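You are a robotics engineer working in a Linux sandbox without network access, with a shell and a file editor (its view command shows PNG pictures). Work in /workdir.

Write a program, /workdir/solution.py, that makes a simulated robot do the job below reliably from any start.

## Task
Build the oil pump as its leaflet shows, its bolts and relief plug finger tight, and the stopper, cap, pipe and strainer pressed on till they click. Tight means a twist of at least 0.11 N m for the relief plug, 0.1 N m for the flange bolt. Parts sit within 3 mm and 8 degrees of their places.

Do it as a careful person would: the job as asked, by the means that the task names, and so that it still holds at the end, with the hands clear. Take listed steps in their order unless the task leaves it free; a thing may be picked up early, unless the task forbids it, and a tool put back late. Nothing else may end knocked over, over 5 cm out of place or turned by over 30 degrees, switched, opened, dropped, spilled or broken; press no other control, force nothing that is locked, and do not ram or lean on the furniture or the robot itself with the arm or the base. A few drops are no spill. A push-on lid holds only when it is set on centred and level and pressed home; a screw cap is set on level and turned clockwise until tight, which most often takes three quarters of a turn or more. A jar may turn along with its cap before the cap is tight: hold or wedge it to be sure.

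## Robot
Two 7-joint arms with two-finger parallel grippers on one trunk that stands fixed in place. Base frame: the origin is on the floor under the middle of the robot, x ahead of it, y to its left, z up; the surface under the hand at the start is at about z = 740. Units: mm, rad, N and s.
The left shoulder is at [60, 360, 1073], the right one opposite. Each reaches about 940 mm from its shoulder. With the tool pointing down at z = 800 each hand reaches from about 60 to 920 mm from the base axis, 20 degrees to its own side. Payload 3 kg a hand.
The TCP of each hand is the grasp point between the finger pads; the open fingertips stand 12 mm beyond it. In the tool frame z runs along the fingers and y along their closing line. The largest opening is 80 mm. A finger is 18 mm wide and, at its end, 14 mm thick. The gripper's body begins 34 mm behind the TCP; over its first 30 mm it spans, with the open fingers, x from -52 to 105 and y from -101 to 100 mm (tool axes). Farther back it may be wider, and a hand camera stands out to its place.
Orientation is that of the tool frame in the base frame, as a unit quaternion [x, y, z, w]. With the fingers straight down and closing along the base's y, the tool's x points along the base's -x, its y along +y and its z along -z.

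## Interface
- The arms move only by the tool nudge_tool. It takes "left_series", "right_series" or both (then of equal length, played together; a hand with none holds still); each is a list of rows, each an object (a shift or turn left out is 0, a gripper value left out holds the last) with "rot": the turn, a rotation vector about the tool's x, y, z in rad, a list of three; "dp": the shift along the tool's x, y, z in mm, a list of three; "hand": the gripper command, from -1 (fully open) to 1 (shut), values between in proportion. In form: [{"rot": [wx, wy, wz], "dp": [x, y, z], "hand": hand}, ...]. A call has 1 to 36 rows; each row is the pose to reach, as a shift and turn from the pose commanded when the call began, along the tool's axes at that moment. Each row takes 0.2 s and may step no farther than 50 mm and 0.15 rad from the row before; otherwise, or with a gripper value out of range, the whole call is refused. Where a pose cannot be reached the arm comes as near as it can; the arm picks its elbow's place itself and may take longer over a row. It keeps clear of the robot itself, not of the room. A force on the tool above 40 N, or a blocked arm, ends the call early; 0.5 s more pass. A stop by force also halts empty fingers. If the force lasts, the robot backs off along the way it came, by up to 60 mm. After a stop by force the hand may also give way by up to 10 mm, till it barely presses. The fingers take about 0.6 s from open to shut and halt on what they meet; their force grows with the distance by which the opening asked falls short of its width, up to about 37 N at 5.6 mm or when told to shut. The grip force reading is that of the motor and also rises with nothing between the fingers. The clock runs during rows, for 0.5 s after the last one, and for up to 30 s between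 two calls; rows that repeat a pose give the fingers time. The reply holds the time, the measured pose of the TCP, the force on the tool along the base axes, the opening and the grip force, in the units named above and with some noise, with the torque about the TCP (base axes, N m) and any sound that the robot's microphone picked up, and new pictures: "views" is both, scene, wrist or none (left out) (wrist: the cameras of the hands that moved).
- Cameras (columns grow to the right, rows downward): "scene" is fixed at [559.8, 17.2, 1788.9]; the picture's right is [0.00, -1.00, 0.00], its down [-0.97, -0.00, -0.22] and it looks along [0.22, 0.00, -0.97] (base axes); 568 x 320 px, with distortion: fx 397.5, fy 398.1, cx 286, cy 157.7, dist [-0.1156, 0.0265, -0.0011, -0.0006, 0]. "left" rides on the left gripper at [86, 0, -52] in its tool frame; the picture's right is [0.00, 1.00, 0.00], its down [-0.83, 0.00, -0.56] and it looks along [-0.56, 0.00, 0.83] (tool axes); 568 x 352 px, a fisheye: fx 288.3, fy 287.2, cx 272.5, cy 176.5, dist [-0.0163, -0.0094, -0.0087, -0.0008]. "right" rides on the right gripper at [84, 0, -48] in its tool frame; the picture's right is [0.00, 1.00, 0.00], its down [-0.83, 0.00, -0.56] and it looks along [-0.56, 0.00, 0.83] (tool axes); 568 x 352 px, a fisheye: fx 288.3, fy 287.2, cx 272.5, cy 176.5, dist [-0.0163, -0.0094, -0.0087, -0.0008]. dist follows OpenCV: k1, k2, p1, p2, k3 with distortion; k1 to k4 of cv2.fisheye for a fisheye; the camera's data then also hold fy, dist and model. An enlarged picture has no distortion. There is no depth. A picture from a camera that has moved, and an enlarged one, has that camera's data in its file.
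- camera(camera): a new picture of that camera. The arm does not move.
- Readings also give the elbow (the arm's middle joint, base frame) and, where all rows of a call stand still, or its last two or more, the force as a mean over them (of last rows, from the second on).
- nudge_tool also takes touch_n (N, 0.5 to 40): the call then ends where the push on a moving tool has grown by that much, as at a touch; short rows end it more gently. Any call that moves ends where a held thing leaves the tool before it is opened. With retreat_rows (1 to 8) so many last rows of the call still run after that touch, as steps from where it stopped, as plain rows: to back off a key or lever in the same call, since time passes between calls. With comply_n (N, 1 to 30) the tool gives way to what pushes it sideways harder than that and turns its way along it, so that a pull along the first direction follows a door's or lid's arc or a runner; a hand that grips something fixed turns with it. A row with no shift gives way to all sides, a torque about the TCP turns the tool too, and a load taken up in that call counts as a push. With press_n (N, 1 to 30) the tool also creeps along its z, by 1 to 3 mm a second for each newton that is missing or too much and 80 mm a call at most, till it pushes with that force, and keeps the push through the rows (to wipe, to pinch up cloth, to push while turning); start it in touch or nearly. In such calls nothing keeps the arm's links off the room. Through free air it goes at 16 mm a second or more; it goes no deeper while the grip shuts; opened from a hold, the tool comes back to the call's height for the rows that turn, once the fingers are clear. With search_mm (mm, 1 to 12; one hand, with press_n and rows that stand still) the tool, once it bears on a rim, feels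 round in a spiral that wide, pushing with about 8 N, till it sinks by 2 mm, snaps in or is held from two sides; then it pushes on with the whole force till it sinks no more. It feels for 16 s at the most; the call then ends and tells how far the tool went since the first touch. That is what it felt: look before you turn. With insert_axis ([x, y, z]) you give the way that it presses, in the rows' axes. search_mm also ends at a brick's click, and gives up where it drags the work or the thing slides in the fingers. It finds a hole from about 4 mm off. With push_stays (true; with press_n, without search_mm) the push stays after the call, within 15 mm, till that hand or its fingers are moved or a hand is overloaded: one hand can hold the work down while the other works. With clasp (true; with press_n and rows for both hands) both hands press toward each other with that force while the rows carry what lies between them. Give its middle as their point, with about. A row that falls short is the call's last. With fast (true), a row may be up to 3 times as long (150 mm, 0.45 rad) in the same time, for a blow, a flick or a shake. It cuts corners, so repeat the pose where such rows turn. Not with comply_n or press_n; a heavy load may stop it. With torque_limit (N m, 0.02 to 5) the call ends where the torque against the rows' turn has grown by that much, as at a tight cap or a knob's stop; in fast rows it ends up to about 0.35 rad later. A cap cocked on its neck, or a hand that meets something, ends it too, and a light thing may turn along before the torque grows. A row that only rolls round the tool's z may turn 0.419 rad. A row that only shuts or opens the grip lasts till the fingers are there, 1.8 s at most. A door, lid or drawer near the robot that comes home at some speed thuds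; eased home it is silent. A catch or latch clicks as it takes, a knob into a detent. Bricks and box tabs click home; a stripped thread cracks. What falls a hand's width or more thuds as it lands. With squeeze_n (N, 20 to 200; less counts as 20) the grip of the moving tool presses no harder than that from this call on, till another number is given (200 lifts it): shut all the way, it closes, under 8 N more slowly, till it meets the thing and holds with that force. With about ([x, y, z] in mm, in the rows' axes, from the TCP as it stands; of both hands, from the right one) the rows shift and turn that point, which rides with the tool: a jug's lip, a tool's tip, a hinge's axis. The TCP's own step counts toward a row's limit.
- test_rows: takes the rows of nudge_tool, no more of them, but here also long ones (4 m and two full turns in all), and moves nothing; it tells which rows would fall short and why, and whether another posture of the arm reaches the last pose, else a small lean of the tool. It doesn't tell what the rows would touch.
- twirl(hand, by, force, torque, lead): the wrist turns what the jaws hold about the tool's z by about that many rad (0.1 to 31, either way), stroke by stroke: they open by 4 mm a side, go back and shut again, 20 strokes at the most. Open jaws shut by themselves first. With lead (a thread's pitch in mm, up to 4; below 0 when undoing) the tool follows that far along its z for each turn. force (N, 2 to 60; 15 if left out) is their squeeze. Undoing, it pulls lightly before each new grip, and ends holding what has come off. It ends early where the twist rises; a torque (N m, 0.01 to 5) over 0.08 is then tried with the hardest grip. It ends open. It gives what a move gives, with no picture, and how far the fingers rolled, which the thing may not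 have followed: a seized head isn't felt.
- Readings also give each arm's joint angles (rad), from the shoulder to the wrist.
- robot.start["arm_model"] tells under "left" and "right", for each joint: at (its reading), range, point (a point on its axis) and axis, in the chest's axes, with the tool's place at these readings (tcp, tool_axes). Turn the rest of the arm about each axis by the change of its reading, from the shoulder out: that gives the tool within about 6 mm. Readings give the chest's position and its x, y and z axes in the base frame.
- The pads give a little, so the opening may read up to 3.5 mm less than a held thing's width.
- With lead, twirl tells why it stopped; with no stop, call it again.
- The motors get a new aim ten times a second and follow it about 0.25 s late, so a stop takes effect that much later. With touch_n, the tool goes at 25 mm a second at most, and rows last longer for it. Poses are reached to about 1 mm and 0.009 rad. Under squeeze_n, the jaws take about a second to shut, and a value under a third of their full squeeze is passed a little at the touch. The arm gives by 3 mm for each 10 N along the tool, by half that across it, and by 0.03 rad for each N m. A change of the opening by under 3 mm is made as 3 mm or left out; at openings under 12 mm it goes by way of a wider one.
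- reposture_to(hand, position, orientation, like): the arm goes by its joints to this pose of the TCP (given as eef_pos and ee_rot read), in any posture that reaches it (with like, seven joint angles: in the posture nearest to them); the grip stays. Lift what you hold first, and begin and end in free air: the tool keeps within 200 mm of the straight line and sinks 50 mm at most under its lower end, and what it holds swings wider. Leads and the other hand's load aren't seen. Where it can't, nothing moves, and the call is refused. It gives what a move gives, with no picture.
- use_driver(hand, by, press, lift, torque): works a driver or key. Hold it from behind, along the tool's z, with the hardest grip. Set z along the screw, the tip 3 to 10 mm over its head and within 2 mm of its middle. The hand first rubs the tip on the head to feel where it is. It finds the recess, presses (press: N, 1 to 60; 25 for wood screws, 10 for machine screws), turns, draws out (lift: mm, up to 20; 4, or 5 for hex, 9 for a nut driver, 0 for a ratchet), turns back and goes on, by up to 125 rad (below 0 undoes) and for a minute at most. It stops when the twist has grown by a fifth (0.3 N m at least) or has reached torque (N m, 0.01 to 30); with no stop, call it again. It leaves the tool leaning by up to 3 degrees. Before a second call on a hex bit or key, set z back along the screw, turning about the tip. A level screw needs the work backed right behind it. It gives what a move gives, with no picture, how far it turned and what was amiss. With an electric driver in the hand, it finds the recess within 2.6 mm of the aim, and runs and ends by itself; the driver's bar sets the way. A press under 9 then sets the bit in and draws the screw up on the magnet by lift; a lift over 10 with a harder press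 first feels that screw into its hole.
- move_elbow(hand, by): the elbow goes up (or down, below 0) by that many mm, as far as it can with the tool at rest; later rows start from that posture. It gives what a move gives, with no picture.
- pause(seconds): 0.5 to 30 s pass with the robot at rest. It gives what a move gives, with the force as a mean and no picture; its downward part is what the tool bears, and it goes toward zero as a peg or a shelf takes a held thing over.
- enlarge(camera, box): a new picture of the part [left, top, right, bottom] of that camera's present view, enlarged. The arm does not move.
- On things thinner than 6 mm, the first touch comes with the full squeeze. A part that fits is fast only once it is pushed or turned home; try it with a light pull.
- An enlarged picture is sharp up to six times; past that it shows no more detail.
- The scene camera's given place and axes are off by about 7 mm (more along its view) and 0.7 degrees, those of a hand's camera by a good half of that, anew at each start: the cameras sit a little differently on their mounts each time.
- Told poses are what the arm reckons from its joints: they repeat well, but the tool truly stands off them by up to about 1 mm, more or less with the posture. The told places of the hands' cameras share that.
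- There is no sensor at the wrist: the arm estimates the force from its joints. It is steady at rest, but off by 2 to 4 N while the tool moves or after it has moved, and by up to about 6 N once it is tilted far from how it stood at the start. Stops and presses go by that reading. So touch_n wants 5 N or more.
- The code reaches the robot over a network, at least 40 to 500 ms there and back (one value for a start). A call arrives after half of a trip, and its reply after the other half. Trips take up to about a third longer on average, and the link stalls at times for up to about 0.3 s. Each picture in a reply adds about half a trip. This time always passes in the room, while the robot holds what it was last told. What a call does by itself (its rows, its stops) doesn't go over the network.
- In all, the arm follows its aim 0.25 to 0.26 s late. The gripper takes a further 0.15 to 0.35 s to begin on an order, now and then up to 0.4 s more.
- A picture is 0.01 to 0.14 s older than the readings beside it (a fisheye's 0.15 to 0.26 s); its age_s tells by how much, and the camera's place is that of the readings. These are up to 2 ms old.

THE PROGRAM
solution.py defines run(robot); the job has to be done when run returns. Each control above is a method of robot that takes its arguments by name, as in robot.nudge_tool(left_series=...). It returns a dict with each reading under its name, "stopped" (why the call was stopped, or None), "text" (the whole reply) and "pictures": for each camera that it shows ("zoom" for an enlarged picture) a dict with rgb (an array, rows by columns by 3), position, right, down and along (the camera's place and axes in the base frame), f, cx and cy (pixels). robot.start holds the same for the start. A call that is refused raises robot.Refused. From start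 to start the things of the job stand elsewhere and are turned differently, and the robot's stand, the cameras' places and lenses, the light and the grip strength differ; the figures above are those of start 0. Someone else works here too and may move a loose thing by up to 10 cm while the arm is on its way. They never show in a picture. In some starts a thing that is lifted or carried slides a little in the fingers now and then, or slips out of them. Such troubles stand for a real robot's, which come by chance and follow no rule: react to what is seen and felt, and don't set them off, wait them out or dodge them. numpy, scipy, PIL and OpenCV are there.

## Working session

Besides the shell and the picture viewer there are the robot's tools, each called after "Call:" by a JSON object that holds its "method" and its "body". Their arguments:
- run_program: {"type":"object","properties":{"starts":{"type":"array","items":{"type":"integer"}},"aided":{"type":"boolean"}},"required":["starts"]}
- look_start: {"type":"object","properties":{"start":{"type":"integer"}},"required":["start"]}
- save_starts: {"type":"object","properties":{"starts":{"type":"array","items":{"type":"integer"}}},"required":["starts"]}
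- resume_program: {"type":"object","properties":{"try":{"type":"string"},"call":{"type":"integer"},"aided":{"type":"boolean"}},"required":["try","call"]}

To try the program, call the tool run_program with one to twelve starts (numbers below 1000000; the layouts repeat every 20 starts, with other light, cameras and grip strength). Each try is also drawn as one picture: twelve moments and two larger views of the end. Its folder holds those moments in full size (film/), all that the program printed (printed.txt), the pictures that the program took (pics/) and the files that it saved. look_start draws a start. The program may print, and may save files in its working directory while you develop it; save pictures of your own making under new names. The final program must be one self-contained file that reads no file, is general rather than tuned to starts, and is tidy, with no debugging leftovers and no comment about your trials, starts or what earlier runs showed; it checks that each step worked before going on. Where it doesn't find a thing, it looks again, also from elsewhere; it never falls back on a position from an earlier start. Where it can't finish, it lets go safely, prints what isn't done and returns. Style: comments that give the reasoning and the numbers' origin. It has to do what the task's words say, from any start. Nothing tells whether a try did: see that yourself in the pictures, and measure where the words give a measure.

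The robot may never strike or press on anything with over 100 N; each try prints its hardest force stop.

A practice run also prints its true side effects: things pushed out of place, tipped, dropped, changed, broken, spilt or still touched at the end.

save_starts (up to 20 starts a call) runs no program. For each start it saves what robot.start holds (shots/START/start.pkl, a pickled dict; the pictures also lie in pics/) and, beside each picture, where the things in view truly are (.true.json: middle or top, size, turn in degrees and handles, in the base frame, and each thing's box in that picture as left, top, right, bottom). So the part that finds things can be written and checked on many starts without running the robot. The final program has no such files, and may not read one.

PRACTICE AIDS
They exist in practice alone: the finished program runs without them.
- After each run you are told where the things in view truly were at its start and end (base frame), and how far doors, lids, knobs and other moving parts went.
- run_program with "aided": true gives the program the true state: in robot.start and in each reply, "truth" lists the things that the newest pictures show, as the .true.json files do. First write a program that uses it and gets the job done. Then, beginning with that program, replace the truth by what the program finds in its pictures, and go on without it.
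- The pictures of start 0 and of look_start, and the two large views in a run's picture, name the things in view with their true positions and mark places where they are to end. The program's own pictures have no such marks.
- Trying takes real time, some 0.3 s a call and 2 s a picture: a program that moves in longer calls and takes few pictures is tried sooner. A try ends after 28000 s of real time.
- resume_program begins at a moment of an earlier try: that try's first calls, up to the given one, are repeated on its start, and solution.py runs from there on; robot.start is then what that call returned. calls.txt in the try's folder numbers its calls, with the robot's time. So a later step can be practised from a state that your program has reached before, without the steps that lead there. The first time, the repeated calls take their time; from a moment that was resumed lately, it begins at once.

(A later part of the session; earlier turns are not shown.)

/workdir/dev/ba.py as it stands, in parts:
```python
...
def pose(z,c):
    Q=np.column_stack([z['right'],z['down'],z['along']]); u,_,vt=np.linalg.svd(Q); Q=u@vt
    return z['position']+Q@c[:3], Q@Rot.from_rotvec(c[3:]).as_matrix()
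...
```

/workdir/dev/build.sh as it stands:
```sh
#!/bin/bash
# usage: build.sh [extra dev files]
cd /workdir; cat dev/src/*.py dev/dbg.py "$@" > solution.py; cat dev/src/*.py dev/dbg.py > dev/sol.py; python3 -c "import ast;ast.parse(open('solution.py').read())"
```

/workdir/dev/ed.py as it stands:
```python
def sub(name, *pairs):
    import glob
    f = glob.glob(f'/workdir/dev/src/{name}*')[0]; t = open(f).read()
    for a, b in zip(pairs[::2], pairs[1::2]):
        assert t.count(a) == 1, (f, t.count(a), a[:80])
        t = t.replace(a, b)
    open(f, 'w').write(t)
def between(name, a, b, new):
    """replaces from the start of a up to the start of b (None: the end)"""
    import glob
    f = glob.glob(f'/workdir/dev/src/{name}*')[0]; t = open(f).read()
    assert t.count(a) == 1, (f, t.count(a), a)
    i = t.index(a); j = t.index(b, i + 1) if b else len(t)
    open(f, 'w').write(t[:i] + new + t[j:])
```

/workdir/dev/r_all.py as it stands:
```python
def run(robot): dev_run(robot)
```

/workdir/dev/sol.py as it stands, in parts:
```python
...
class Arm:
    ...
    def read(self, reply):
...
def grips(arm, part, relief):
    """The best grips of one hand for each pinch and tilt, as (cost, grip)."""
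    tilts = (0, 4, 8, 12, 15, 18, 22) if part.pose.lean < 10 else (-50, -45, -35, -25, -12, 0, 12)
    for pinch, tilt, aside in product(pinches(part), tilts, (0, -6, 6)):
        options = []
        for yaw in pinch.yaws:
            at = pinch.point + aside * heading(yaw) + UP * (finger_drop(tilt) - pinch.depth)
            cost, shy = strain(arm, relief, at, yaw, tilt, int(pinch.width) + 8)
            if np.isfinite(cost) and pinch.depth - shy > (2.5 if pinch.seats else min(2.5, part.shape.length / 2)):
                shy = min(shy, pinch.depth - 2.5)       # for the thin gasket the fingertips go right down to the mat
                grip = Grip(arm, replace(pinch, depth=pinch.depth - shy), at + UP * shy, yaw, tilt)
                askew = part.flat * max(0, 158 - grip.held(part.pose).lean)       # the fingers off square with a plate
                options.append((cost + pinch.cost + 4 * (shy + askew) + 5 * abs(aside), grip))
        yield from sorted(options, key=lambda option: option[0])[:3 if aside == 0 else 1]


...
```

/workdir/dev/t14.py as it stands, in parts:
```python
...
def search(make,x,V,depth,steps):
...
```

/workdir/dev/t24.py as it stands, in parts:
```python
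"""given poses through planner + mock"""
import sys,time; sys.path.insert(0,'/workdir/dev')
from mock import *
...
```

```bash
cd /workdir && python3 - <<'EOF'
import sys; sys.path.insert(0,'/workdir/dev')
from ed import *
sub('h_','''    tilts = (0, 4, 8, 12, 15, 18, 22) if part.pose.lean < 10 else (-50, -45, -35, -25, -12, 0, 12)
''','''    tilts = (0, 4, 8, 12, 15, 18, 22)
    if part.pose.lean >= 10:
        tilts = (-50, -45, -35, -25, -12, 0, 12) + (25, 38) * part.flat
''')
EOF
dev/build.sh dev/r_all.py; python3 dev/t24.py | head -11; grep -h "has been moved" -B8 -A3 runs/023_start81/out.txt | cut -c1-200; grep -A40 "INJECT relief plug" runs/023_start76/out.txt | grep -v "glance\|pump" | cut -c1-180
```

```text
gasket     (-10, -36, 21) lean 38 to -97: relay(r 95/38 d5.0 w38 -> 90/1 lean 7 drop 8) SEATED(r 90/12 d5.0 w38 -> 90/12) 
gasket     (-72, -184, -40) lean 8 to -90: relay(r 0/0 d6.7 w21 -> 0/0 lean 8 drop 8) SEATED(r 90/12 d5.0 w38 -> 90/12) 
gasket     (-40, -10, 10) lean 25 to 180: relay(r 11/12 d10.1 w19 -> 0/-13 lean 5 drop 9) SEATED(r 90/12 d5.0 w38 -> 90/12) 
gasket     (-20, -120, -10) lean 35 to -90: relay(r 90/25 d5.0 w38 -> 90/-10 lean 0 drop 9) SEATED(r 90/12 d5.0 w38 -> 90/12) 
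gasket     (-100, -100, -49) lean 0 to 0: relay(r 20/0 d2.5 w21 -> 0/0 lean 0 drop 8) SEATED(r 90/12 d5.0 w38 -> 90/12) [('hand', 0.5), ('hand', 0.5), ('hand', 0.5)]
cover      (15, -135, -5) lean 51 to -90: relay(r 90/25 d11.0 w24 -> 90/25 lean 51 drop 0) SEATED(r 0/15 d11.0 w60 -> 0/15) 
cover      (55, -92, -2) lean 51 to -20: relay(r 163/-25 d3.0 w60 -> 180/-25 lean 51 drop 0) SEATED(r 0/15 d11.0 w60 -> 0/15) 
cover      (-70, 0, -5) lean 35 to 180: relay(r 6/38 d11.0 w60 -> 0/3 lean 3 drop 0) SEATED(r 0/15 d11.0 w60 -> 0/15) 
cover      (1, -1, 64) lean 9 to 0: SEATED(l 0/4 d11.0 w60 -> 0/13) 
cover      (10, -40, 35) lean 22 to -80: relay(r 91/25 d11.0 w24 -> 90/25 lean 22 drop 0) SEATED(r 0/15 d11.0 w60 -> 0/15) 
cover      (45, -181, -32) lean 5 to -90: SEATED(r 0/12 d11.0 w60 -> 0/12) 
[221 795s] LOST the dowel 2 slipped out of the fingers [-16.5 117.1  44.2]
[224 802s]   pump 0.79 [-0.   0.3  0. ] -0.0
[242 851s]   examined 0.55 [ 6.3 54.6 19.1] 51.58 0.46 [ 0.1 51.   0.7] 0.0 -13.4 False T[  -0.1 -101.9   11. ] 2 -135.0
[248 868s]   examined 0.53 [ 7.5 46.6 11.3] 51.22 0.44 [ 7.1 37.2  3.5] 51.21 112.0 False T[-10.2 -80.5   4.3] 2 -135.0
[254 887s]   examined 0.51 [ -3.5 -10.5  36.5] 0.0 0.42 [-6.2 -2.6 19.3] 90.0 23.04 True T[ 15.7 -44.1 -18.1] 2 -135.0
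[260 905s]   examined 0.44 [36.3 24.2 19.1] 33.31 0.49 [31.3  7.9  6.5] 56.61 144.36 True T[-38.6 -53.7   0.5] 2 -135.0
[260 906s] dowel 2 plan 0 left -35.64 12 [ 4.9 -3.5  7.9] 5.68 8 False [-104.2  110.9  -35.2] -5.64 12
[263 917s]   glance 0.28 [2.5 0.1 0. ]
[263 917s] LOST the dowel 2 has been moved [31.3  7.9  6.5]
[266 924s]   pump 0.8 [-0.1  0.3  0. ] 0.0
[284 962s]   examined 0.62 [  0.5 -40.2  20.5] 0.0 0.86 [ -0.1 -50.6  11.6] 0.0 -123.59 False T[-0.2 -0.2  0.1] 2 -135.0
[290 979s]   examined 0.41 [27.2 59.8 20.5] 0.0 0.47 [29.9 48.   0.8] 5.59 155.51 False T[-30.9 -98.5  10.9] 2 -135.0
[296 997s]   examined 0.4 [-27.   59.8  20.5] 0.0 0.44 [-30.1  48.3   1. ] 5.03 122.35 False T[ 29.6 -98.3  10.7] 2 -135.0
[304 1020s]   examined 0.22 [ -51.2 -154.2  -29.5] 0.0 0.36 [ -42.2 -169.2  -53.6] 44.95 -157.91 False T[ 34.7 115.7  62.3] 2 -135.0
[324 1076s]   examined 0.77 [-41.7  46.2  19.1] 33.19 0.49 [-21.7  41.1  26.3] 49.55 169.14 True T[ 13.8 -90.4 -18.3] 2 -135.0
[324 1077s] dowel 2 plan 0 left -190.86 -12 [0.  0.  4.6] 9.0 8 True [ 0. 51. 15.] -60 37.55
[327 1087s]   glance 0.17 [ 1.8 -0.3  0. ]
[327 1087s] LOST the dowel 2 has been moved [-21.7  41.1  26.3]
[331 1097s]   pump 0.79 [-0.   0.2  0. ] -0.04
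[334 1103s]   gauge dowel 2 0.19 0.21 9.6 0.0 0.0 T[  -0.  -101.9    2.1] 2 -135.0
[352 1170s]   examined 0.59 [ -3.6 -40.2  20.5] 0.0 0.78 [ -0.2 -50.5  11.6] 0.0 24.69 False T[-0.1 -0.4  0.2] 2 -135.0
[364 1102s] INJECT relief plug 7 14 [-66.9 163.2  22.7]
[366 1105s] LOST the relief plug slipped out of the fingers [-66.9 163.3  43.3]
[387 1164s]   examined 0.76 [-73.4 198.3 -27.7] 98.81 0.72 [-73.6 199.  -26. ] 99.95 -128.33 True T[ 0.9 -0.1 -0.1] 100 -33.0
[387 1170s] relief plug plan 0 left 51.67 0 [0. 0. 5.] 7.0 14.0 False [-104.7  111.4  -40.2] -8.33 0
[393 1183s]   both 0.75 [-0.   0.5 -0.3] -0.64 T[ 0.9 -0.5  0.2] 100 -33.0
[394 1188s]   lower 8 False [0.2 0.1 0.6] [0.6 0.6 2.1] 22.9
[395 1198s]   grip [0.  0.  0.1] 21.8 [0.4 0.5 1.8]
[400 1220s]   lower 8 False [-0.5 -0.4  0.8] [-0.6  0.9  1.6] 21.8
[402 1228s] LOST the relief plug had to be laid down for a better grip [-105.3  111.   -39.3]
[423 1283s]   examined 0.78 [-78.1  72.2 -41.7] 98.44 0.7 [-78.3  73.5 -39.7] 99.95 -96.6 True T[ 0.3  0.3 -0.4] 100 179.0
[423 1287s] relief plug plan 0 left 83.4 -12 [0.  0.  7.1] 6.52 14.0 False [-104.8  111.1  -40.2] -6.6 -12
[430 1309s]   both 0.78 [-0.   0.6 -1.1] 0.81 T[ 0.5 -0.3  0.7] 100 179.0
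[431 1313s]   lower 8 False [ 0.1 -0.1  0.2] [-0.   0.9  2.3] 22.9
[432 1321s]   grip [ 0.1 -0.1  0.2] 21.5 [-0.1  0.8  2.4]
[436 1342s]   lower 8 False [-0.3  0.6 -0.1] [0.1 0.3 0.9] 21.5
[438 1347s] LOST the relief plug had to be laid down for a better grip [-105.1  111.7  -40.4]
[459 1431s]   examined 0.36 [-102.6  113.5  -34. ] 47.71 0.71 [-106.4  111.3  -40.1] 99.95 172.57 True T[0.7 0.4 0. ] 100 88.0
[459 1434s] relief plug plan 0 right 172.57 -45 [0.  0.  6.3] 8.56 19 True [  0.  -96.   40.5] 50 54.95
[468 1465s]   both 0.67 [ 0.8  0.4 -0.3] -0.1 T[-0.1  0.2  0.3] 100 88.0
[469 1469s]   lower 8 False [-0.9  0.5  0.3] [-3.5 -0.5  3.7] 27.8
[471 1488s]   grip [ 0.  -1.1  0.1] 20.7 [-3.7  0.1  5.6]
[473 1499s] LOST the relief plug slipped out of the fingers [-95.4  45.1  -4.6]
[497 1587s]   examined 0.51 [-79.2  37.4 -34. ] 49.23 0.69 [-80.2  37.9 -32. ] 53.13 -115.55 True T[ 0.2  0.4 -0.3] 51 -26.0
[497 1594s] relief plug plan 0 left 4.45 12 [0.  0.  8.7] 4.91 25.93 False [-103.   109.4  -31.9] -55.55 12
[503 1618s]   both 0.79 [ 0.1  0.2 -0.2] -1.17 T[-0.1  0.2 -0.2] 51 -26.0
[504 1621s]   lower 8 False [-0.5 -0.1 -0.2] [0.2 1.7 2. ] 34.8
[505 1628s]   grip [-0.6  0.1 -0.3] 23.7 [0.6 2.3 1.2]
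[510 1645s]   lower 8 False [-0.1  0.2  0.3] [1.2 0.6 1.2] 23.7
[512 1650s] LOST the relief plug had to be laid down for a better grip [-103.1  109.6  -31.6]Traceback (most recent call last):
  File "/workdir/dev/t24.py", line 26, in <module>
    print(out,[h[1:3] for h in r.hits][:3] or '',flush=True)
    ~~~~~^^^^^^^^^^^^^^^^^^^^^^^^^^^^^^^^^^^^^^^^^^^^^^^^^^^
BrokenPipeError: [Errno 32] Broken pipe
Exception ignored on flushing sys.stdout:
BrokenPipeError: [Errno 32] Broken pipe
```

```bash
cd /workdir && python3 - <<'EOF'
import re,glob,sys
sys.path.insert(0,'dev')
acc=[];rows=[]
for d in sorted(glob.glob('/workdir/runs/023_*')):
    L=open(d+'/out.txt').read().split('\n')
    for i,l in enumerate(L):
        if ' plan 0 ' in l:
            name=re.search(r'\] (.*) plan 0',l).group(1); blk=[]
            for m in L[i+1:]:
                if ' plan 0 ' in m or 'state' in m: break
                blk.append(m)
                if 'LOST' in m: break
            g=[m for m in blk if '  grip ' in m]; inj=any('INJECT' in m for m in blk); lost=[m.split('LOST')[1] for m in blk if 'LOST' in m]
            if 'examined' in L[i-1]:
                v=L[i-1].split('] ')[2].split(); t=L[i-1].split(' T[')
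                e=[float(x) for x in re.findall(r'-?\d+\.?\d*',t[1])][:3] if len(t)>1 else [99]
                acc.append((float(v[1]),round(sum(x*x for x in e)**.5),name,d[-2:]))
                if lost and 'laid' not in lost[0]: print(d[-2:],l.split(']',1)[1][:60],'| gap',g and g[0].split(']')[2].split()[0],lost[0][:60])
            elif lost and not inj: print(d[-2:],'NATURAL',lost[0][:70])
print(len(acc)); print([a for a in sorted(acc) if a[0]<0.62 or a[1]>3])
EOF
```

```text
72 NATURAL  the relief spring slipped out of the fingers [-94.5  64.6  18.8]
72  relief plug plan 0 right 0.02 8 [0.  0.  3.6] 9.5 19 True [ | gap 18.2  the relief plug slipped out of the fingers [-54.6   1.9  28
72  relief plug plan 0 left -112.3 0 [0. 0. 5.] 7.0 14.0 False  | gap 21.8  the relief plug slipped out of the fingers [-121.6   42.5  
75 NATURAL  the long gear slipped out of the fingers [ 41.3 148.7  72.3]
75 NATURAL  the sprocket slipped out of the fingers [   0.4 -345.1  -18.5]
76  relief plug plan 0 right 172.57 -45 [0.  0.  6.3] 8.56 19 T | gap 20.7  the relief plug slipped out of the fingers [-95.4  45.1  -4
76  relief plug plan 0 right 185.77 -50 [0.  0.  5.6] 9.0 19 Tr | gap 18.1  the relief plug slipped out of the fingers [-96.   19.7   0
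81  dowel 2 plan 0 left -35.64 12 [ 4.9 -3.5  7.9] 5.68 8 False | gap []  the dowel 2 has been moved [31.3  7.9  6.5]
81  dowel 2 plan 0 left -190.86 -12 [0.  0.  4.6] 9.0 8 True [  | gap []  the dowel 2 has been moved [-21.7  41.1  26.3]
71
[(0.46, 1, 'relief plug', '74'), (0.49, 66, 'dowel 2', '81'), (0.49, 93, 'dowel 2', '81'), (0.5, 0, 'relief plug', '74'), (0.53, 1, 'short gear', '70'), (0.53, 1, 'short gear', '80'), (0.61, 0, 'relief plug', '72'), (0.73, 99, 'strainer', '75'), (0.81, 99, 'strainer', '73'), (0.82, 99, 'strainer', '79'), (0.83, 99, 'strainer', '76'), (0.95, 6, 'collar', '79'), (0.99, 4, 'cap', '79')]
```

```bash
cd /workdir; ls; ls dev dev/src; wc -l dev/src/*.py; cat dev/build.sh; cat dev/dbg.py; cat dev/r_all.py
```

```text
dev
m0.png
m1.png
pics
runs
shots
solution.py
start0
dev:
ba.py
base0.py
build.sh
cal5.pkl
dbg.py
ed.py
eps.py
ev.sh
geo.py
mock.py
mont.py
ov.py
pics.py
r_21.py
r_22.py
r_23.py
r_all.py
sol.py
src
src_old
t1.py
t10.py
t11.py
t12.py
t13.py
t14.py
t15.py
t16.py
t17.py
t18.py
t19.py
t2.py
t20.py
t21.py
t22.py
t23.py
t24.py
t3.py
t4.py
t5.py
t6.py
t7.py
t8.py
t9.py
tx.py
x_collect.py
x_data.py
x_lib.py
x_mech.py
x_run.py

dev/src:
a_head.py
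b_shapes.py
c_vision.py
d_arm.py
e_calib.py
f_kit.py
g_bench.py
h_job.py
  100 dev/src/a_head.py
  174 dev/src/b_shapes.py
  192 dev/src/c_vision.py
  178 dev/src/d_arm.py
   61 dev/src/e_calib.py
  135 dev/src/f_kit.py
  288 dev/src/g_bench.py
  521 dev/src/h_job.py
 1649 total
#!/bin/bash
# usage: build.sh [extra dev files]
cd /workdir; cat dev/src/*.py dev/dbg.py "$@" > solution.py; cat dev/src/*.py dev/dbg.py > dev/sol.py; python3 -c "import ast;ast.parse(open('solution.py').read())"


# ---- development only
import pickle, time, os, traceback
np.set_printoptions(precision=1, suppress=True, linewidth=200)
_out = open("out.txt", "w") if os.path.exists("solution.py") and os.getcwd() != "/workdir" else None
_calls = [0]; _t0 = time.time(); _spy = [None]
def DEBUG(*a):
    print(f"[{_calls[0]} {time.time()-_t0:.0f}s]", *[round(float(x), 2) if isinstance(x, (float, np.floating)) else x for x in a], file=_out, flush=True)
def TAIL(arm):
    t = arm.reply["text"].split("chest axes")[1].partition("\n")[2].strip()
    return re.sub(r"stops so far.*|; the commanded pose.*|\(\w+ hand\)", "", t).replace("\n", " ").strip()[:300]
def TRUTH(arm, part, pose):
    w = part.name.replace("flange ", "").replace("relief ", "").split()[0]
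    c = arm.frame.of(part.middle(pose))
    ts = [t for t in (_spy[0].truth() if _spy[0] else []) if w in t["name"] and not (w == "plug" and "plunger" in t["name"])]
    if not ts: return ""
    t = min(ts, key=lambda t: np.linalg.norm(t["centre"] - c))
    return f"T{np.array(t['centre']) - c} {t['tilt']} {t['yaw']}"
class Spy:
    def __init__(self, robot):
        self.r = robot; self.start = robot.start; self.Refused = robot.Refused; self.log = open("texts.txt", "w")
        self.last = None; _spy[0] = self
    def truth(self):
        t = self.last
        return (t.get("things", []) if isinstance(t, dict) else t) or []
    def __getattr__(self, name):
        def call(**k):
            r = getattr(self.r, name)(**k); _calls[0] += 1
            if name in ("camera", "enlarge"): self.last = r.get("truth", self.last)
            self.log.write(f"=== {_calls[0]} {name} { {a: (len(b) if a.endswith('series') else b) for a, b in k.items()} }\n{r['text']}\n"); self.log.flush()
            return r
        return call
def _enc(v): return ("Pose", v.at, v.axes) if isinstance(v, Pose) else v
def _dec(v): return Pose(*v[1:]) if isinstance(v, tuple) and len(v) == 3 and isinstance(v[0], str) else v
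def save_state(name, job):
    arms = [{k: _enc(v) for k, v in a.__dict__.items() if k not in ("robot", "reply")} for a in job.arms]
    pickle.dump((_calls[0], arms, [(_enc(p.pose), p.entered, _enc(p.home)) for p in job.parts], job.fixtures), open(f"state_{name}.pkl", "wb"))
    DEBUG("state", name)
def load_state(robot, path):
    job = Job.__new__(Job); job.parts = kit(); job.holding = None; job.tried = []; job.arms = []
    _calls[0], arms, parts, job.fixtures = pickle.load(open(path, "rb"))
    for d in arms:
        a = Arm.__new__(Arm); a.__dict__.update({k: _dec(v) for k, v in d.items()}); a.robot = robot; a.settled = False
        if robot: a.read(robot.start)
        job.arms.append(a)
    for p, (pose, entered, *home) in zip(job.parts, parts): p.pose, p.entered, p.home = _dec(pose), entered, _dec(home[0] if home else pose)
    return job
def start_no():
    return int(re.search(r"start(\d+)", os.getcwd()).group(1))
def inject(job, names, seed):
    """drops the named parts once, on the move, somewhere along their first carry"""
    rng = np.random.default_rng(seed); todo = set(names); send = Arm.send; carry = Job.carry; armed = [None]
    def my_carry(self, *a):
        n = self.holding[0].name
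        if n in todo: todo.discard(n); armed[0] = n
        return carry(self, *a)
    def my_send(self, rows, **o):
        if armed[0] and job.holding and job.holding[1].arm is self and len(rows) > 6:
            k = int(rng.integers(1, len(rows))); n = armed[0]; armed[0] = None; total = len(rows)
            rows = [dict(r, **(grip_order(min(80, self.gap + 9)) if i >= k else {})) for i, r in enumerate((rows + rows[-1:] * 3)[:k + 3])]
            send(self, rows, **o)
            DEBUG("INJECT", n, k, total, self.at)
            send(self, [dict(dp=(UP * 25 @ self.tool.axes).tolist())]); send(self, [grip_order(0)] * 2)
            return dict(self.reply, stopped="injected")
        return send(self, rows, **o)
    Arm.send = my_send; Job.carry = my_carry
def dev_run(robot, resume=None, first=0, last=19, skip=(), hook=None, go_on=False):
    robot = Spy(robot)
    job = load_state(robot, resume) if resume else Job(robot)
    try:
        if not resume:
            job.survey(); job.arms[0].settled = False; job.arms[0].settle(); save_state("0", job)
        if hook: hook(job)
        for k, part in enumerate(job.parts):
            if first <= k < last and k not in skip:
                try:
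                    job.mount(part)
                except Exception as e:
                    DEBUG("FAILED", part.name, traceback.format_exc()[-700:]); print("FAILED", part.name, e)
                    if not go_on or k in (0, 1, 2, 3, 7, 8): break
                    job.clear_hands()
                job.arms[0].settled = False; job.arms[0].settle(); save_state(str(k + 1), job)
        DEBUG("END")
    except Exception as e:
        DEBUG("FAILED", traceback.format_exc()[-900:]); print("FAILED", e)
    job.clear_hands()
def run(robot): dev_run(robot)
```

```bash
cd /workdir; cat dev/src/a_head.py dev/src/b_shapes.py dev/src/c_vision.py
```

```text
"""Builds the gear oil pump in the leaflet's order.

All lengths are in mm, angles in degrees, forces in N.  The kit's dimensions
were measured on enlarged pictures; where things stand is always taken from
the hand cameras, which are first calibrated on the pump body.
"""
import re
from contextlib import suppress
from dataclasses import dataclass, field, replace
from functools import lru_cache
from itertools import product

import cv2
import numpy as np
from scipy.ndimage import maximum_filter1d
from scipy.optimize import least_squares
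from scipy.spatial import ConvexHull
from scipy.spatial.transform import Rotation

UP = np.array([0.0, 0.0, 1.0])


class Trouble(Exception):
    """A step went wrong; the message says how.  If a part has gone astray, near is where it last was."""

    def __init__(self, message, near=None):
        super().__init__(message)
        self.near = near


def vec(*values):
    return np.array(values, float)


def unit(v):
    return v / np.maximum(np.linalg.norm(v, axis=-1, keepdims=True), 1e-9)


def about_z(deg):
    c, s = np.cos(np.radians(deg)), np.sin(np.radians(deg))
    return np.array([[c, -s, 0], [s, c, 0], [0, 0, 1]])


def about_y(deg):
    c, s = np.cos(np.radians(deg)), np.sin(np.radians(deg))
    return np.array([[c, 0, s], [0, 1, 0], [-s, 0, c]])


def heading(deg):
    return about_z(deg)[:, 0]


def apart(a, b):
    """The level distance between two points."""
    return np.hypot(a[0] - b[0], a[1] - b[1])


def wrap(deg, period=360.0):
    return (deg + period / 2) % period - period / 2


@dataclass
class Pose:
    """Where a thing is: the middle of its top, and its axes."""
    at: np.ndarray
    axes: np.ndarray = field(default_factory=lambda: np.eye(3))

    def of(self, points):
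        return np.asarray(points, float) @ self.axes.T + self.at

    def local(self, points):
        return (np.asarray(points, float) - self.at) @ self.axes

    def carry(self, inner):
        """A pose given in this one's frame, in the outer frame."""
        return Pose(self.of(inner.at), self.axes @ inner.axes)

    def seen_from(self, frame):
        return Pose(frame.local(self.at), frame.axes.T @ self.axes)

    def shifted(self, way):
        return Pose(self.at + way, self.axes)

    def moved(self, step):
        """Shifted by step[:3] and turned by step[3:] (rad) in base axes."""
        return Pose(self.at + step[:3], Rotation.from_rotvec(step[3:]).as_matrix() @ self.axes)

    @property
    def yaw(self):
        return np.degrees(np.arctan2(self.axes[1, 0], self.axes[0, 0]))

    @property
    def lean(self):
        return np.degrees(np.arccos(np.clip(self.axes[2, 2], -1, 1)))

    @property
    def leans_to(self):
        return np.degrees(np.arctan2(self.axes[1, 2], self.axes[0, 2]))


# ------------------------------------------------------------------ shapes
# A shape is a set of edge points with their directions, in a frame whose
# origin is the middle of the thing's top.

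def ring(radius, z, centre=(0, 0)):
    a = np.linspace(0, 2 * np.pi, int(np.clip(5 * radius, 24, 60)), endpoint=False)
    c, s = np.cos(a), np.sin(a)
    return np.column_stack([centre[0] + radius * c, centre[1] + radius * s, z + 0 * a, -s, c, 0 * a])


def line(a, b, spacing=1.5):
    a, b = np.asarray(a, float), np.asarray(b, float)
    n = max(1, int(np.linalg.norm(b - a) / spacing))
    share = (np.arange(n)[:, None] + 0.5) / n
    return np.hstack([a + share * (b - a), np.tile(unit(b - a), (n, 1))])


def loop(corners, z, spacing=1.5):
    pts = [(x, y, z) for x, y in corners]
    return np.vstack([line(a, b, spacing) for a, b in zip(pts, pts[1:] + pts[:1])])


def toothed(count, half_tooth):
    """Outline with one tooth towards -y; half_tooth is (radius, half width), root first."""
    tooth = [(-w, -r) for r, w in half_tooth] + [(w, -r) for r, w in half_tooth[::-1]]
    return np.vstack([np.array(tooth) @ about_z(360 * k / count)[:2, :2].T for k in range(count)])


def hexagon(across_flats):
    """Flats towards +y and -y."""
    a = np.radians(np.arange(0, 360, 60))
    return across_flats / np.sqrt(3) * np.column_stack([np.cos(a), np.sin(a)])


class Turned:
    """A round part: (radius, z) corners from the top down.  It may have a bore (rim radius, radius), a socket
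    underneath (radius), a prism (outline, top z, bottom z) and a crown's outline; two_way if its ends are alike."""

    def __init__(self, profile, colour, bore=None, socket=None, prism=None, period=None, crown=None, two_way=False):
        self.profile, self.two_way = np.array(profile, float), two_way
        self.colour, self.bore, self.prism, self.period = colour, bore, prism, period
        self.length = -self.profile[-1, 1]
        corners, self.lying_spin = list(profile), 0
        edges = [ring(r, z) for r, z in profile if not (prism and prism[2] <= z <= prism[1] + 1)]
        if crown is not None:
            edges.append(loop(crown, 0))
        if socket:
            edges.append(ring(socket, -self.length))
        if bore:
            edges += [ring(bore[0], 0), ring(bore[1], bore[1] - bore[0])]
        if prism:
            outline, top, bottom = prism
            reach = np.linalg.norm(outline, axis=1)
            # On its side it lies on a flat or on two teeth.
            side, self.lying_spin = min(((outline @ heading(-spin)[:2]).max(), spin) for spin in range(period))
            corners += [(side, top), (side, bottom)]
            edges += [loop(outline, top), loop(outline, bottom, 3)]
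            edges += [line((*p, top), (*p, bottom), 4) for p in outline[reach > reach.max() - 0.1]]
            rim = loop(outline, 0, 0.2)
            self.rim = np.arctan2(rim[:, 1], rim[:, 0]), np.hypot(rim[:, 0], rim[:, 1])
        self.corners = np.array(corners, float)
        self.fixed = np.vstack(edges)
        self.radius = np.hypot(*self.fixed[:, :2].T).max()
        depths = np.arange(0.5, self.length, 3)
        radii = np.interp(depths, -self.profile[:, 1], self.profile[:, 0])
        flank = [ring(r, -d)[::2, :3] for r, d in zip(radii, depths)]
        self.skin = np.vstack([self.fixed[:, :3], *flank, (0, 0, -self.length)])
        girth = np.maximum(radii, reach.mean() * (top > -depths) * (-depths > bottom)) if prism else radii
        self.balance = np.average(-depths, weights=girth ** 2)
        # Points within the material, where the pictures should show its colour.
        self.core = np.vstack([ring((r + (bore[1] if bore else 0)) / 2, -d)[::3, :3] for r, d in zip(radii, depths)])

    def leans(self):
        """The other angles at which it can rest on a flat: sides of its hull that are under its weight."""
        points = np.vstack([self.corners, self.corners * (-1, 1)])
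        hull, found = ConvexHull(points), [] if self.two_way or self.length > 40 else [180]
        for ends, (nx, nz, _) in zip(hull.simplices, hull.equations):
            along = (points[ends] - (0, self.balance)) @ (-nz, nx)
            if nx > 0.1 and np.ptp(along) > 6 and along.min() < 4 and along.max() > -4:
                found.append(np.degrees(np.arctan2(nx, -nz)))
        return found

    def holds(self, p):
        """Whether points lie more than 0.15 mm inside the material."""
        r, z = np.hypot(p[..., 0], p[..., 1]) + 0.15, p[..., 2]
        inside = (r < np.interp(-z, -self.profile[:, 1], self.profile[:, 0])) & (z < -0.15) & (z > 0.15 - self.length)
        if self.prism:
            rim = np.interp(np.arctan2(p[..., 1], p[..., 0]), *self.rim, period=2 * np.pi)
            inside |= (r < rim) & (z < self.prism[1] - 0.15) & (z > self.prism[2] + 0.15)
        if self.bore:
            inside &= r - 0.3 > np.maximum(self.bore[1], self.bore[0] + z)
        return inside

    def edges(self, eye):
        """The corners and the flanks' outlines that can be seen from eye."""
        found = [self.fixed]
        for (r, z0), (r1, z1) in zip(self.profile, self.profile[1:]):
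            if r == r1 and z0 - z1 > 2 and np.hypot(*eye[:2]) > r:
                side = np.arccos(r / np.hypot(*eye[:2]))
                for a in np.arctan2(eye[1], eye[0]) + vec(-side, side):
                    x, y = r * np.cos(a), r * np.sin(a)
                    found.append(line((x, y, z0), (x, y, z1), max(0.8, (z0 - z1) / 20)))
        e = np.vstack(found)
        sight = e[:, None, :3] + unit(eye - e[:, :3])[:, None] * np.geomspace(0.5, 70, 22)[:, None]
        return e[~self.holds(sight).any(1)]


class Plate:
    """The body's top, the gasket or the cover: one outline, different holes."""
    radius, two_way, lying_spin = 66, True, 0
    _quarter = [(33, 59.5), (38, 57), (41.4, 51.5), (51.4, 4)]
    _half = _quarter + [(x, -y) for x, y in _quarter[::-1]]
    outline = _half + [(-x, y) for x, y in _half[::-1]]

    def __init__(self, colour, length, holes, period=180, face_z=0.0, hole_drop=0.0, lobes=0.0, raised=()):
        self.colour, self.length, self.period = colour, length, period
        edges = [loop(self.outline, face_z, 3), *raised] + [ring(r, face_z - hole_drop, c) for c, r in holes]
        for y in (-GEAR_OFFSET, GEAR_OFFSET) if lobes else ():
            lobe = ring(lobes, face_z, (0, y))
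            edges.append(lobe[lobe[:, 1] * y > 0])
        self.fixed = np.vstack(edges)
        self.core = np.array([(x, y, face_z) for x in (-35, -28, 28, 35) for y in (-36, -28, -20, 20, 28, 36)], float)
        underside = [loop(share * np.array(self.outline), -length, 8)[:, :3] for share in (1, 0.75, 0.5, 0.25)]
        self.skin = np.vstack([self.fixed[:, :3], *underside])

    def leans(self):
        return []

    def edges(self, eye):
        return self.fixed


# The pump's frame: origin in the middle of the body's top, y from the relief
# tower towards the long gear, x towards the outlet.
GEAR_OFFSET = 18
BOLT_HOLES = [(-30, 48), (30, -48), (30, 48), (-30, -48)]     # crosswise, as a flange is tightened
DOWEL_HOLES = [(0, -51), (0, 51)]
OUTLET, INLET, TOWER = (38, 0), (-38, 0), (0, -96)
TABLE_Z = 740                                                 # given with the job
MAT, RAILS, BASE, TRAY, TOWER_TOP = -50, -42, -40, -36, 20.5    # levels in the pump's frame


def plate_holes(bolt, dowel, port=None):
    return ([(c, bolt) for c in BOLT_HOLES] + [(c, dowel) for c in DOWEL_HOLES]
            + [(c, port) for c in (OUTLET, INLET) if port])


GEAR_TEETH = toothed(9, [(12.8, 1.9), (17.8, 2.45), (21.8, 0.95)])
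BOSS = [(12 * np.cos(a), 12 * np.sin(a) + np.sign(np.sin(a)) * GEAR_OFFSET)
        for a in np.radians(np.r_[0.1:180:22.47, 180.1:360:22.47])]
BODY = Plate("pale", 40, plate_holes(4.2, 4.1, 7.95), hole_drop=0.5, lobes=22.7)
TOWER_SHAPE = Turned([(13.4, 0), (14, -0.6), (14, -14)], "pale", bore=(8.4, 7.2))
GASKET = Plate("cyan", 2, plate_holes(4.7, 4.3, 7.9), lobes=22)
COVER = Plate("pale", 26, plate_holes(4.5, 4.2), period=360, face_z=-14,
              raised=[loop(BOSS, 0), ring(6.3, 0, (0, GEAR_OFFSET)), ring(5.9, -11, OUTLET), ring(7.9, -11, INLET)])
LONG_GEAR = Turned([(5, 0), (6, -1), (6, -90.6), (5, -91.6)], "pale", prism=(GEAR_TEETH, -60.3, -81.6), period=40)
SHORT_GEAR = Turned([(5, 0), (6, -1), (6, -50.6), (5, -51.6)], "pale", prism=(GEAR_TEETH, -20.3, -41.6), period=40)
DOWEL = Turned([(3, 0), (4, -1), (4, -20), (3, -21)], "dark", two_way=True)
PLUNGER = Turned([(5.9, 0), (7, -1.1), (7, -21), (6, -22)], "yellow", two_way=True)
SPRING = Turned([(5.6, 0), (6.1, -0.7), (6.1, -22.3), (5.6, -23)], "green", bore=(4.4, 4.2), two_way=True)
PLUG = Turned([(8.8, 0), (8.8, -11), (11.5, -12), (11.5, -14), (7, -14.1), (7, -20)], "yellow",
              prism=(hexagon(19), -0.6, -11), period=60, crown=hexagon(17.8))
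BOLT = Turned([(5.9, 0), (5.9, -8.8), (8.5, -9.4), (8.5, -11), (4, -11.1), (4, -36)], "yellow",
              prism=(hexagon(13), -0.6, -8.8), period=60, crown=hexagon(11.8))
STOPPER = Turned([(7.9, 0), (9, -1.1), (9, -12), (5.8, -12.1), (5.8, -19)], "red")
COLLAR = Turned([(10.4, 0), (11, -0.6), (11, -10)], "yellow", bore=(7.2, 6.2), socket=6.2, two_way=True)
SPROCKET = Turned([(18, 0), (18, -11)], "dark", bore=(7.1, 6.2), socket=6.2,
                  prism=(toothed(18, [(18.2, 1.8), (21.7, 0.7)]), 0, -11), period=20, two_way=True)
CAP = Turned([(9, 0), (10, -1), (10, -14)], "yellow", socket=6.2)
PIPE = Turned([(7, 0), (8, -1.1), (8, -55), (10.1, -55.1), (10.1, -58), (8, -58.1), (8, -71), (7, -72)],
              "pale", bore=(5.5, 5.4), socket=5.5)
STRAINER = Turned([(21.1, 0), (22.2, -0.9), (22.2, -10.3), (21.7, -11), (11, -11.1), (11, -23.8)], "pale", socket=8.2)


# ------------------------------------------------------------------ vision

def ramp(value, low, high):
    return np.clip((value - low) / (high - low), 0, 1)


def colour_share(rgb, colour):
    """How well pixels (0 to 255) pass for one of the kit's colours, 0 to 1."""
    hue, sat, val = np.moveaxis(cv2.cvtColor(np.float32(rgb) / 255, cv2.COLOR_RGB2HSV), -1, 0)
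    if colour == "pale":
        return ramp(sat, 0.38, 0.25) * ramp(val, 0.15, 0.3)
    if colour == "dark":
        return ramp(val, 0.55, 0.3) * ramp(sat * val, 0.1, 0.06)
    middle, width = {"red": (0, 18), "yellow": (46, 20), "green": (135, 30), "cyan": (190, 18)}[colour]
    least = 0.36 if colour == "green" else 0.18        # the mat is green too, but duller than the spring
    return ramp(abs(wrap(hue - middle)), width + 10, width) * ramp(sat, least, least + 0.14)


class View:
    """One picture, placed in a frame; fix corrects the told camera (shift, then turn, in its own axes)."""

    def __init__(self, picture, fix, frame):
        self.picture = picture
        u, _, vt = np.linalg.svd(np.column_stack([picture[k] for k in ("right", "down", "along")]))
        self.told = Pose(np.array(picture["position"], float), u @ vt).seen_from(frame)
        self.rgb = np.float32(picture["rgb"])
        self.soft = cv2.GaussianBlur(self.rgb, (0, 0), 0.8)
        self.correct(fix)

    def correct(self, fix):
        self.camera = self.told.carry(Pose(np.zeros(3)).moved(fix))
        return self

    def pixels(self, points):
        return lens(self.picture, self.camera.local(points))

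    def shows(self, px, margin=1):
        return ((px > margin) & (px < np.array(self.rgb.shape[1::-1]) - 1 - margin)).all(-1)

    def sample(self, px, image=None):
        px = np.float32(px)
        return cv2.remap(self.soft if image is None else image, px[..., 0], px[..., 1],
                         cv2.INTER_LINEAR, borderMode=cv2.BORDER_REPLICATE)

    def per_mm(self, point):
        return self.picture["f"] / np.linalg.norm(point - self.camera.at)

    def layers(self, corner, size, z, colour):
        """The picture laid onto a level square, one pixel a mm, rows along x: edge directions
        (as doubled angles, so that light on dark counts like dark on light) and the colour's share."""
        x, y = np.meshgrid(corner[0] + np.arange(size), corner[1] + np.arange(size), indexing="ij")
        px = self.pixels(np.stack([x, y, np.full(x.shape, z)], -1))
        blur = 0.35 * self.per_mm(vec(x.mean(), y.mean(), z))
        plan = self.sample(px, cv2.GaussianBlur(self.rgb, (0, 0), blur))
        gx, gy = np.gradient(plan, axis=(0, 1))
        xx, yy, xy = (cv2.GaussianBlur(g.sum(2), (0, 0), 0.7) for g in (gx * gx, gy * gy, gx * gy))
        strength = xx + yy + 150            # slopes under 12 grey levels a mm count for little
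        layers = np.dstack([(xx - yy) / strength, 2 * xy / strength, colour_share(plan, colour)])
        return np.float32(layers * self.shows(px)[..., None])

    def seek_edges(self, edges, reach):
        """Looks across each edge point for the nearest strong change of colour.
        Gives where it lies, the direction of the search and whether there is one."""
        px = self.pixels(edges[:, :3])
        if not len(px):
            return px, px, np.zeros(0, bool)
        along = unit(self.pixels(edges[:, :3] + 0.1 * edges[:, 3:]) - px)
        across = along[:, ::-1] * (-1, 1)
        steps = np.arange(-reach - 1, reach + 1.1, 0.5)
        track = px[:, None] + steps[:, None] * across[:, None]
        strips = [self.sample(track + k * along[:, None]) for k in (-1, 0, 1)]
        mean = sum(strips) / 3
        slope = np.linalg.norm(mean[:, 2:] - mean[:, :-2], axis=2)
        sideways = np.linalg.norm(strips[2] - strips[0], axis=2)[:, 2:-2] / 2
        a, b, c, steps = slope[:, :-2], slope[:, 1:-1], slope[:, 2:], steps[2:-2]
        # An edge is a peak of the slope, above the grain, that runs within 30 degrees of the model's.
        peak = (b >= a) & (b >= c) & (b > 4) & (sideways < 0.6 * b)
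        row, k = np.arange(len(px)), np.argmax(peak * b * np.exp(-1.5 * (steps / reach) ** 2), 1)
        a, b, c = a[row, k], b[row, k], c[row, k]
        offset = steps[k] + 0.25 * (a - c) / np.minimum(a - 2 * b + c, -1e-3)
        found = peak[row, k] & self.shows(px, reach)
        return px + (offset * found)[:, None] * across, across, found


def lens(picture, local):
    """Pixels of points in the camera's axes, for a fisheye or an enlarged picture."""
    if picture.get("model") == "fisheye":
        r = np.maximum(np.hypot(local[..., 0], local[..., 1]), 1e-6)
        angle = np.minimum(np.arctan2(r, local[..., 2]), 1.3)
        scale = angle * np.polyval([*picture["dist"][3::-1], 1], angle ** 2) / r
    else:
        scale = 1 / np.maximum(local[..., 2], 1)
    focal = vec(picture["f"], picture.get("fy", picture["f"]))
    return local[..., :2] * scale[..., None] * focal + (picture["cx"], picture["cy"])


def visible(view, shape, pose, depth):
    """The edges that the shape shows in this pose, down to depth below its top."""
    e = shape.edges(pose.local(view.camera.at))
    e = e[e[:, 2] > -depth - 0.3]
    return np.hstack([pose.of(e[:, :3]), e[:, 3:] @ pose.axes.T])


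def scan(view, shape, poses, half, depth=np.inf, count=1):
    """Slides the shape, as it looks in each of the poses, up to half (mm) either way on the level.
    Gives the best places as (score, pose)."""
    eye, middle = view.camera.at, np.round(np.mean([p.at[:2] for p in poses], 0))
    pad = int(max(shape.radius, shape.length * 0.7)) + 16
    layers, best, which = {}, np.full((2 * half + 1,) * 2, -1, np.float32), 0
    for k, pose in enumerate(poses):
        edges, core = visible(view, shape, pose, depth), pose.of(shape.core[shape.core[:, 2] > -depth])
        level = 2 * round(np.median(edges[:, 2]) / 2)
        if level not in layers:
            layers[level] = view.layers(middle - half - pad, 2 * (half + pad) + 1, level, shape.colour)

        def flat(p):
            return (eye + (p - eye) * (level - eye[2]) / (p[:, 2:] - eye[2]))[:, :2] - middle + pad

        def cells(p):
            return tuple(np.clip(np.round(p), 0, 2 * pad).astype(int).T)
        # What lies far off the level would shift against the rest as the shape slides.
        edges, core = edges[abs(edges[:, 2] - level) < 15], core[abs(core[:, 2] - level) < 15]
        at = flat(edges[:, :3])
        dx, dy = unit(flat(edges[:, :3] + 0.1 * edges[:, 3:]) - at).T
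        doubled = np.column_stack([dy * dy - dx * dx, -2 * dx * dy, 0 * dx])
        # Every direction weighs about the same, or any long straight edge would pass for a lying pin.
        weight = 1 / (len(at) / 20 + (np.maximum(doubled @ doubled.T, 0) ** 2).sum(1))
        around = (at + 3 * unit(at - at.mean(0)))[ConvexHull(at).vertices]
        stencil = np.zeros((2 * pad + 1, 2 * pad + 1, 3), np.float32)
        np.add.at(stencil, cells(at), doubled * weight[:, None] / weight.sum())
        np.add.at(stencil, cells(flat(core)), vec(0, 0, 0.5 / max(len(core), 1)))
        np.add.at(stencil, cells(around), vec(0, 0, -0.25 / len(around)))
        score = cv2.matchTemplate(layers[level], stencil, cv2.TM_CCORR)
        best, which = np.maximum(best, score), np.where(score > best, k, which)
    places = []
    for _ in range(count):
        i, j = np.unravel_index(np.argmax(best), best.shape)
        pose = poses[which[i, j]]
        places.append((best[i, j], pose.shifted((i - half, j - half, 0))))
        cv2.circle(best, (int(j), int(i)), max(12, int(shape.radius)), -1, -1)
    return places


def fit(views, shape, pose, free, depth=np.inf, reaches=(2.0, 1.2, 0.7, 0.4)):
    """Moves the shape onto the edges of the pictures.  free lists the coordinates that may
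    change (0 to 2 shifts, 3 to 5 turns); reaches are the search widths in mm.
    Gives the share of the shape's edges that the pictures bear out, and the pose."""
    basis = np.diag([1, 1, 1, *[1 / shape.radius] * 3])[list(free)]
    for reach in reaches:
        pairs = []
        for view in views:
            e = visible(view, shape, pose, depth)
            seen, across, found = view.seek_edges(e, max(1.5, reach * view.per_mm(pose.at)))
            pairs.append((view, pose.local(e[found, :3]), seen[found], across[found]))

        def misses(x):
            now = pose.moved(x @ basis)
            return np.concatenate([((v.pixels(now.of(p)) - seen) * across).sum(1) / v.per_mm(pose.at)
                                   for v, p, seen, across in pairs] + [0.05 * x])
        pose = pose.moved(least_squares(misses, np.zeros(len(basis)), loss="cauchy", f_scale=reach / 3,
                                        max_nfev=12).x @ basis)
    return support(views, shape, pose, depth), pose


def best(scored):
    """The entry with the highest first member."""
    return max(scored, key=lambda entry: entry[0])


def cheapest(options):
    """The entry with the lowest first member."""
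    return min(options, key=lambda entry: entry[0])


def support(views, shape, pose, depth=np.inf):
    """Share of the edges that lie within 0.3 mm (0.7 pixels at least) of one in the pictures."""
    hits, total = 0, 0
    for view in views:
        e = visible(view, shape, pose, depth)
        px, near = view.pixels(e[:, :3]), max(0.7, 0.3 * view.per_mm(pose.at))
        seen, _, found = view.seek_edges(e, near + 1)
        hits += np.sum(found & (np.linalg.norm(seen - px, axis=1) < near))
        total += max(view.shows(px).sum(), 0.7 * len(px))       # some of it may be out of the picture
    return hits / max(total, 1)


def tint(view, shape, pose, depth=np.inf):
    """How much of the shape's inside has its colour in the picture."""
    px = view.pixels(pose.of(shape.core[shape.core[:, 2] > -depth]))
    return (colour_share(view.sample(px[None]), shape.colour) * view.shows(px)).mean()
```

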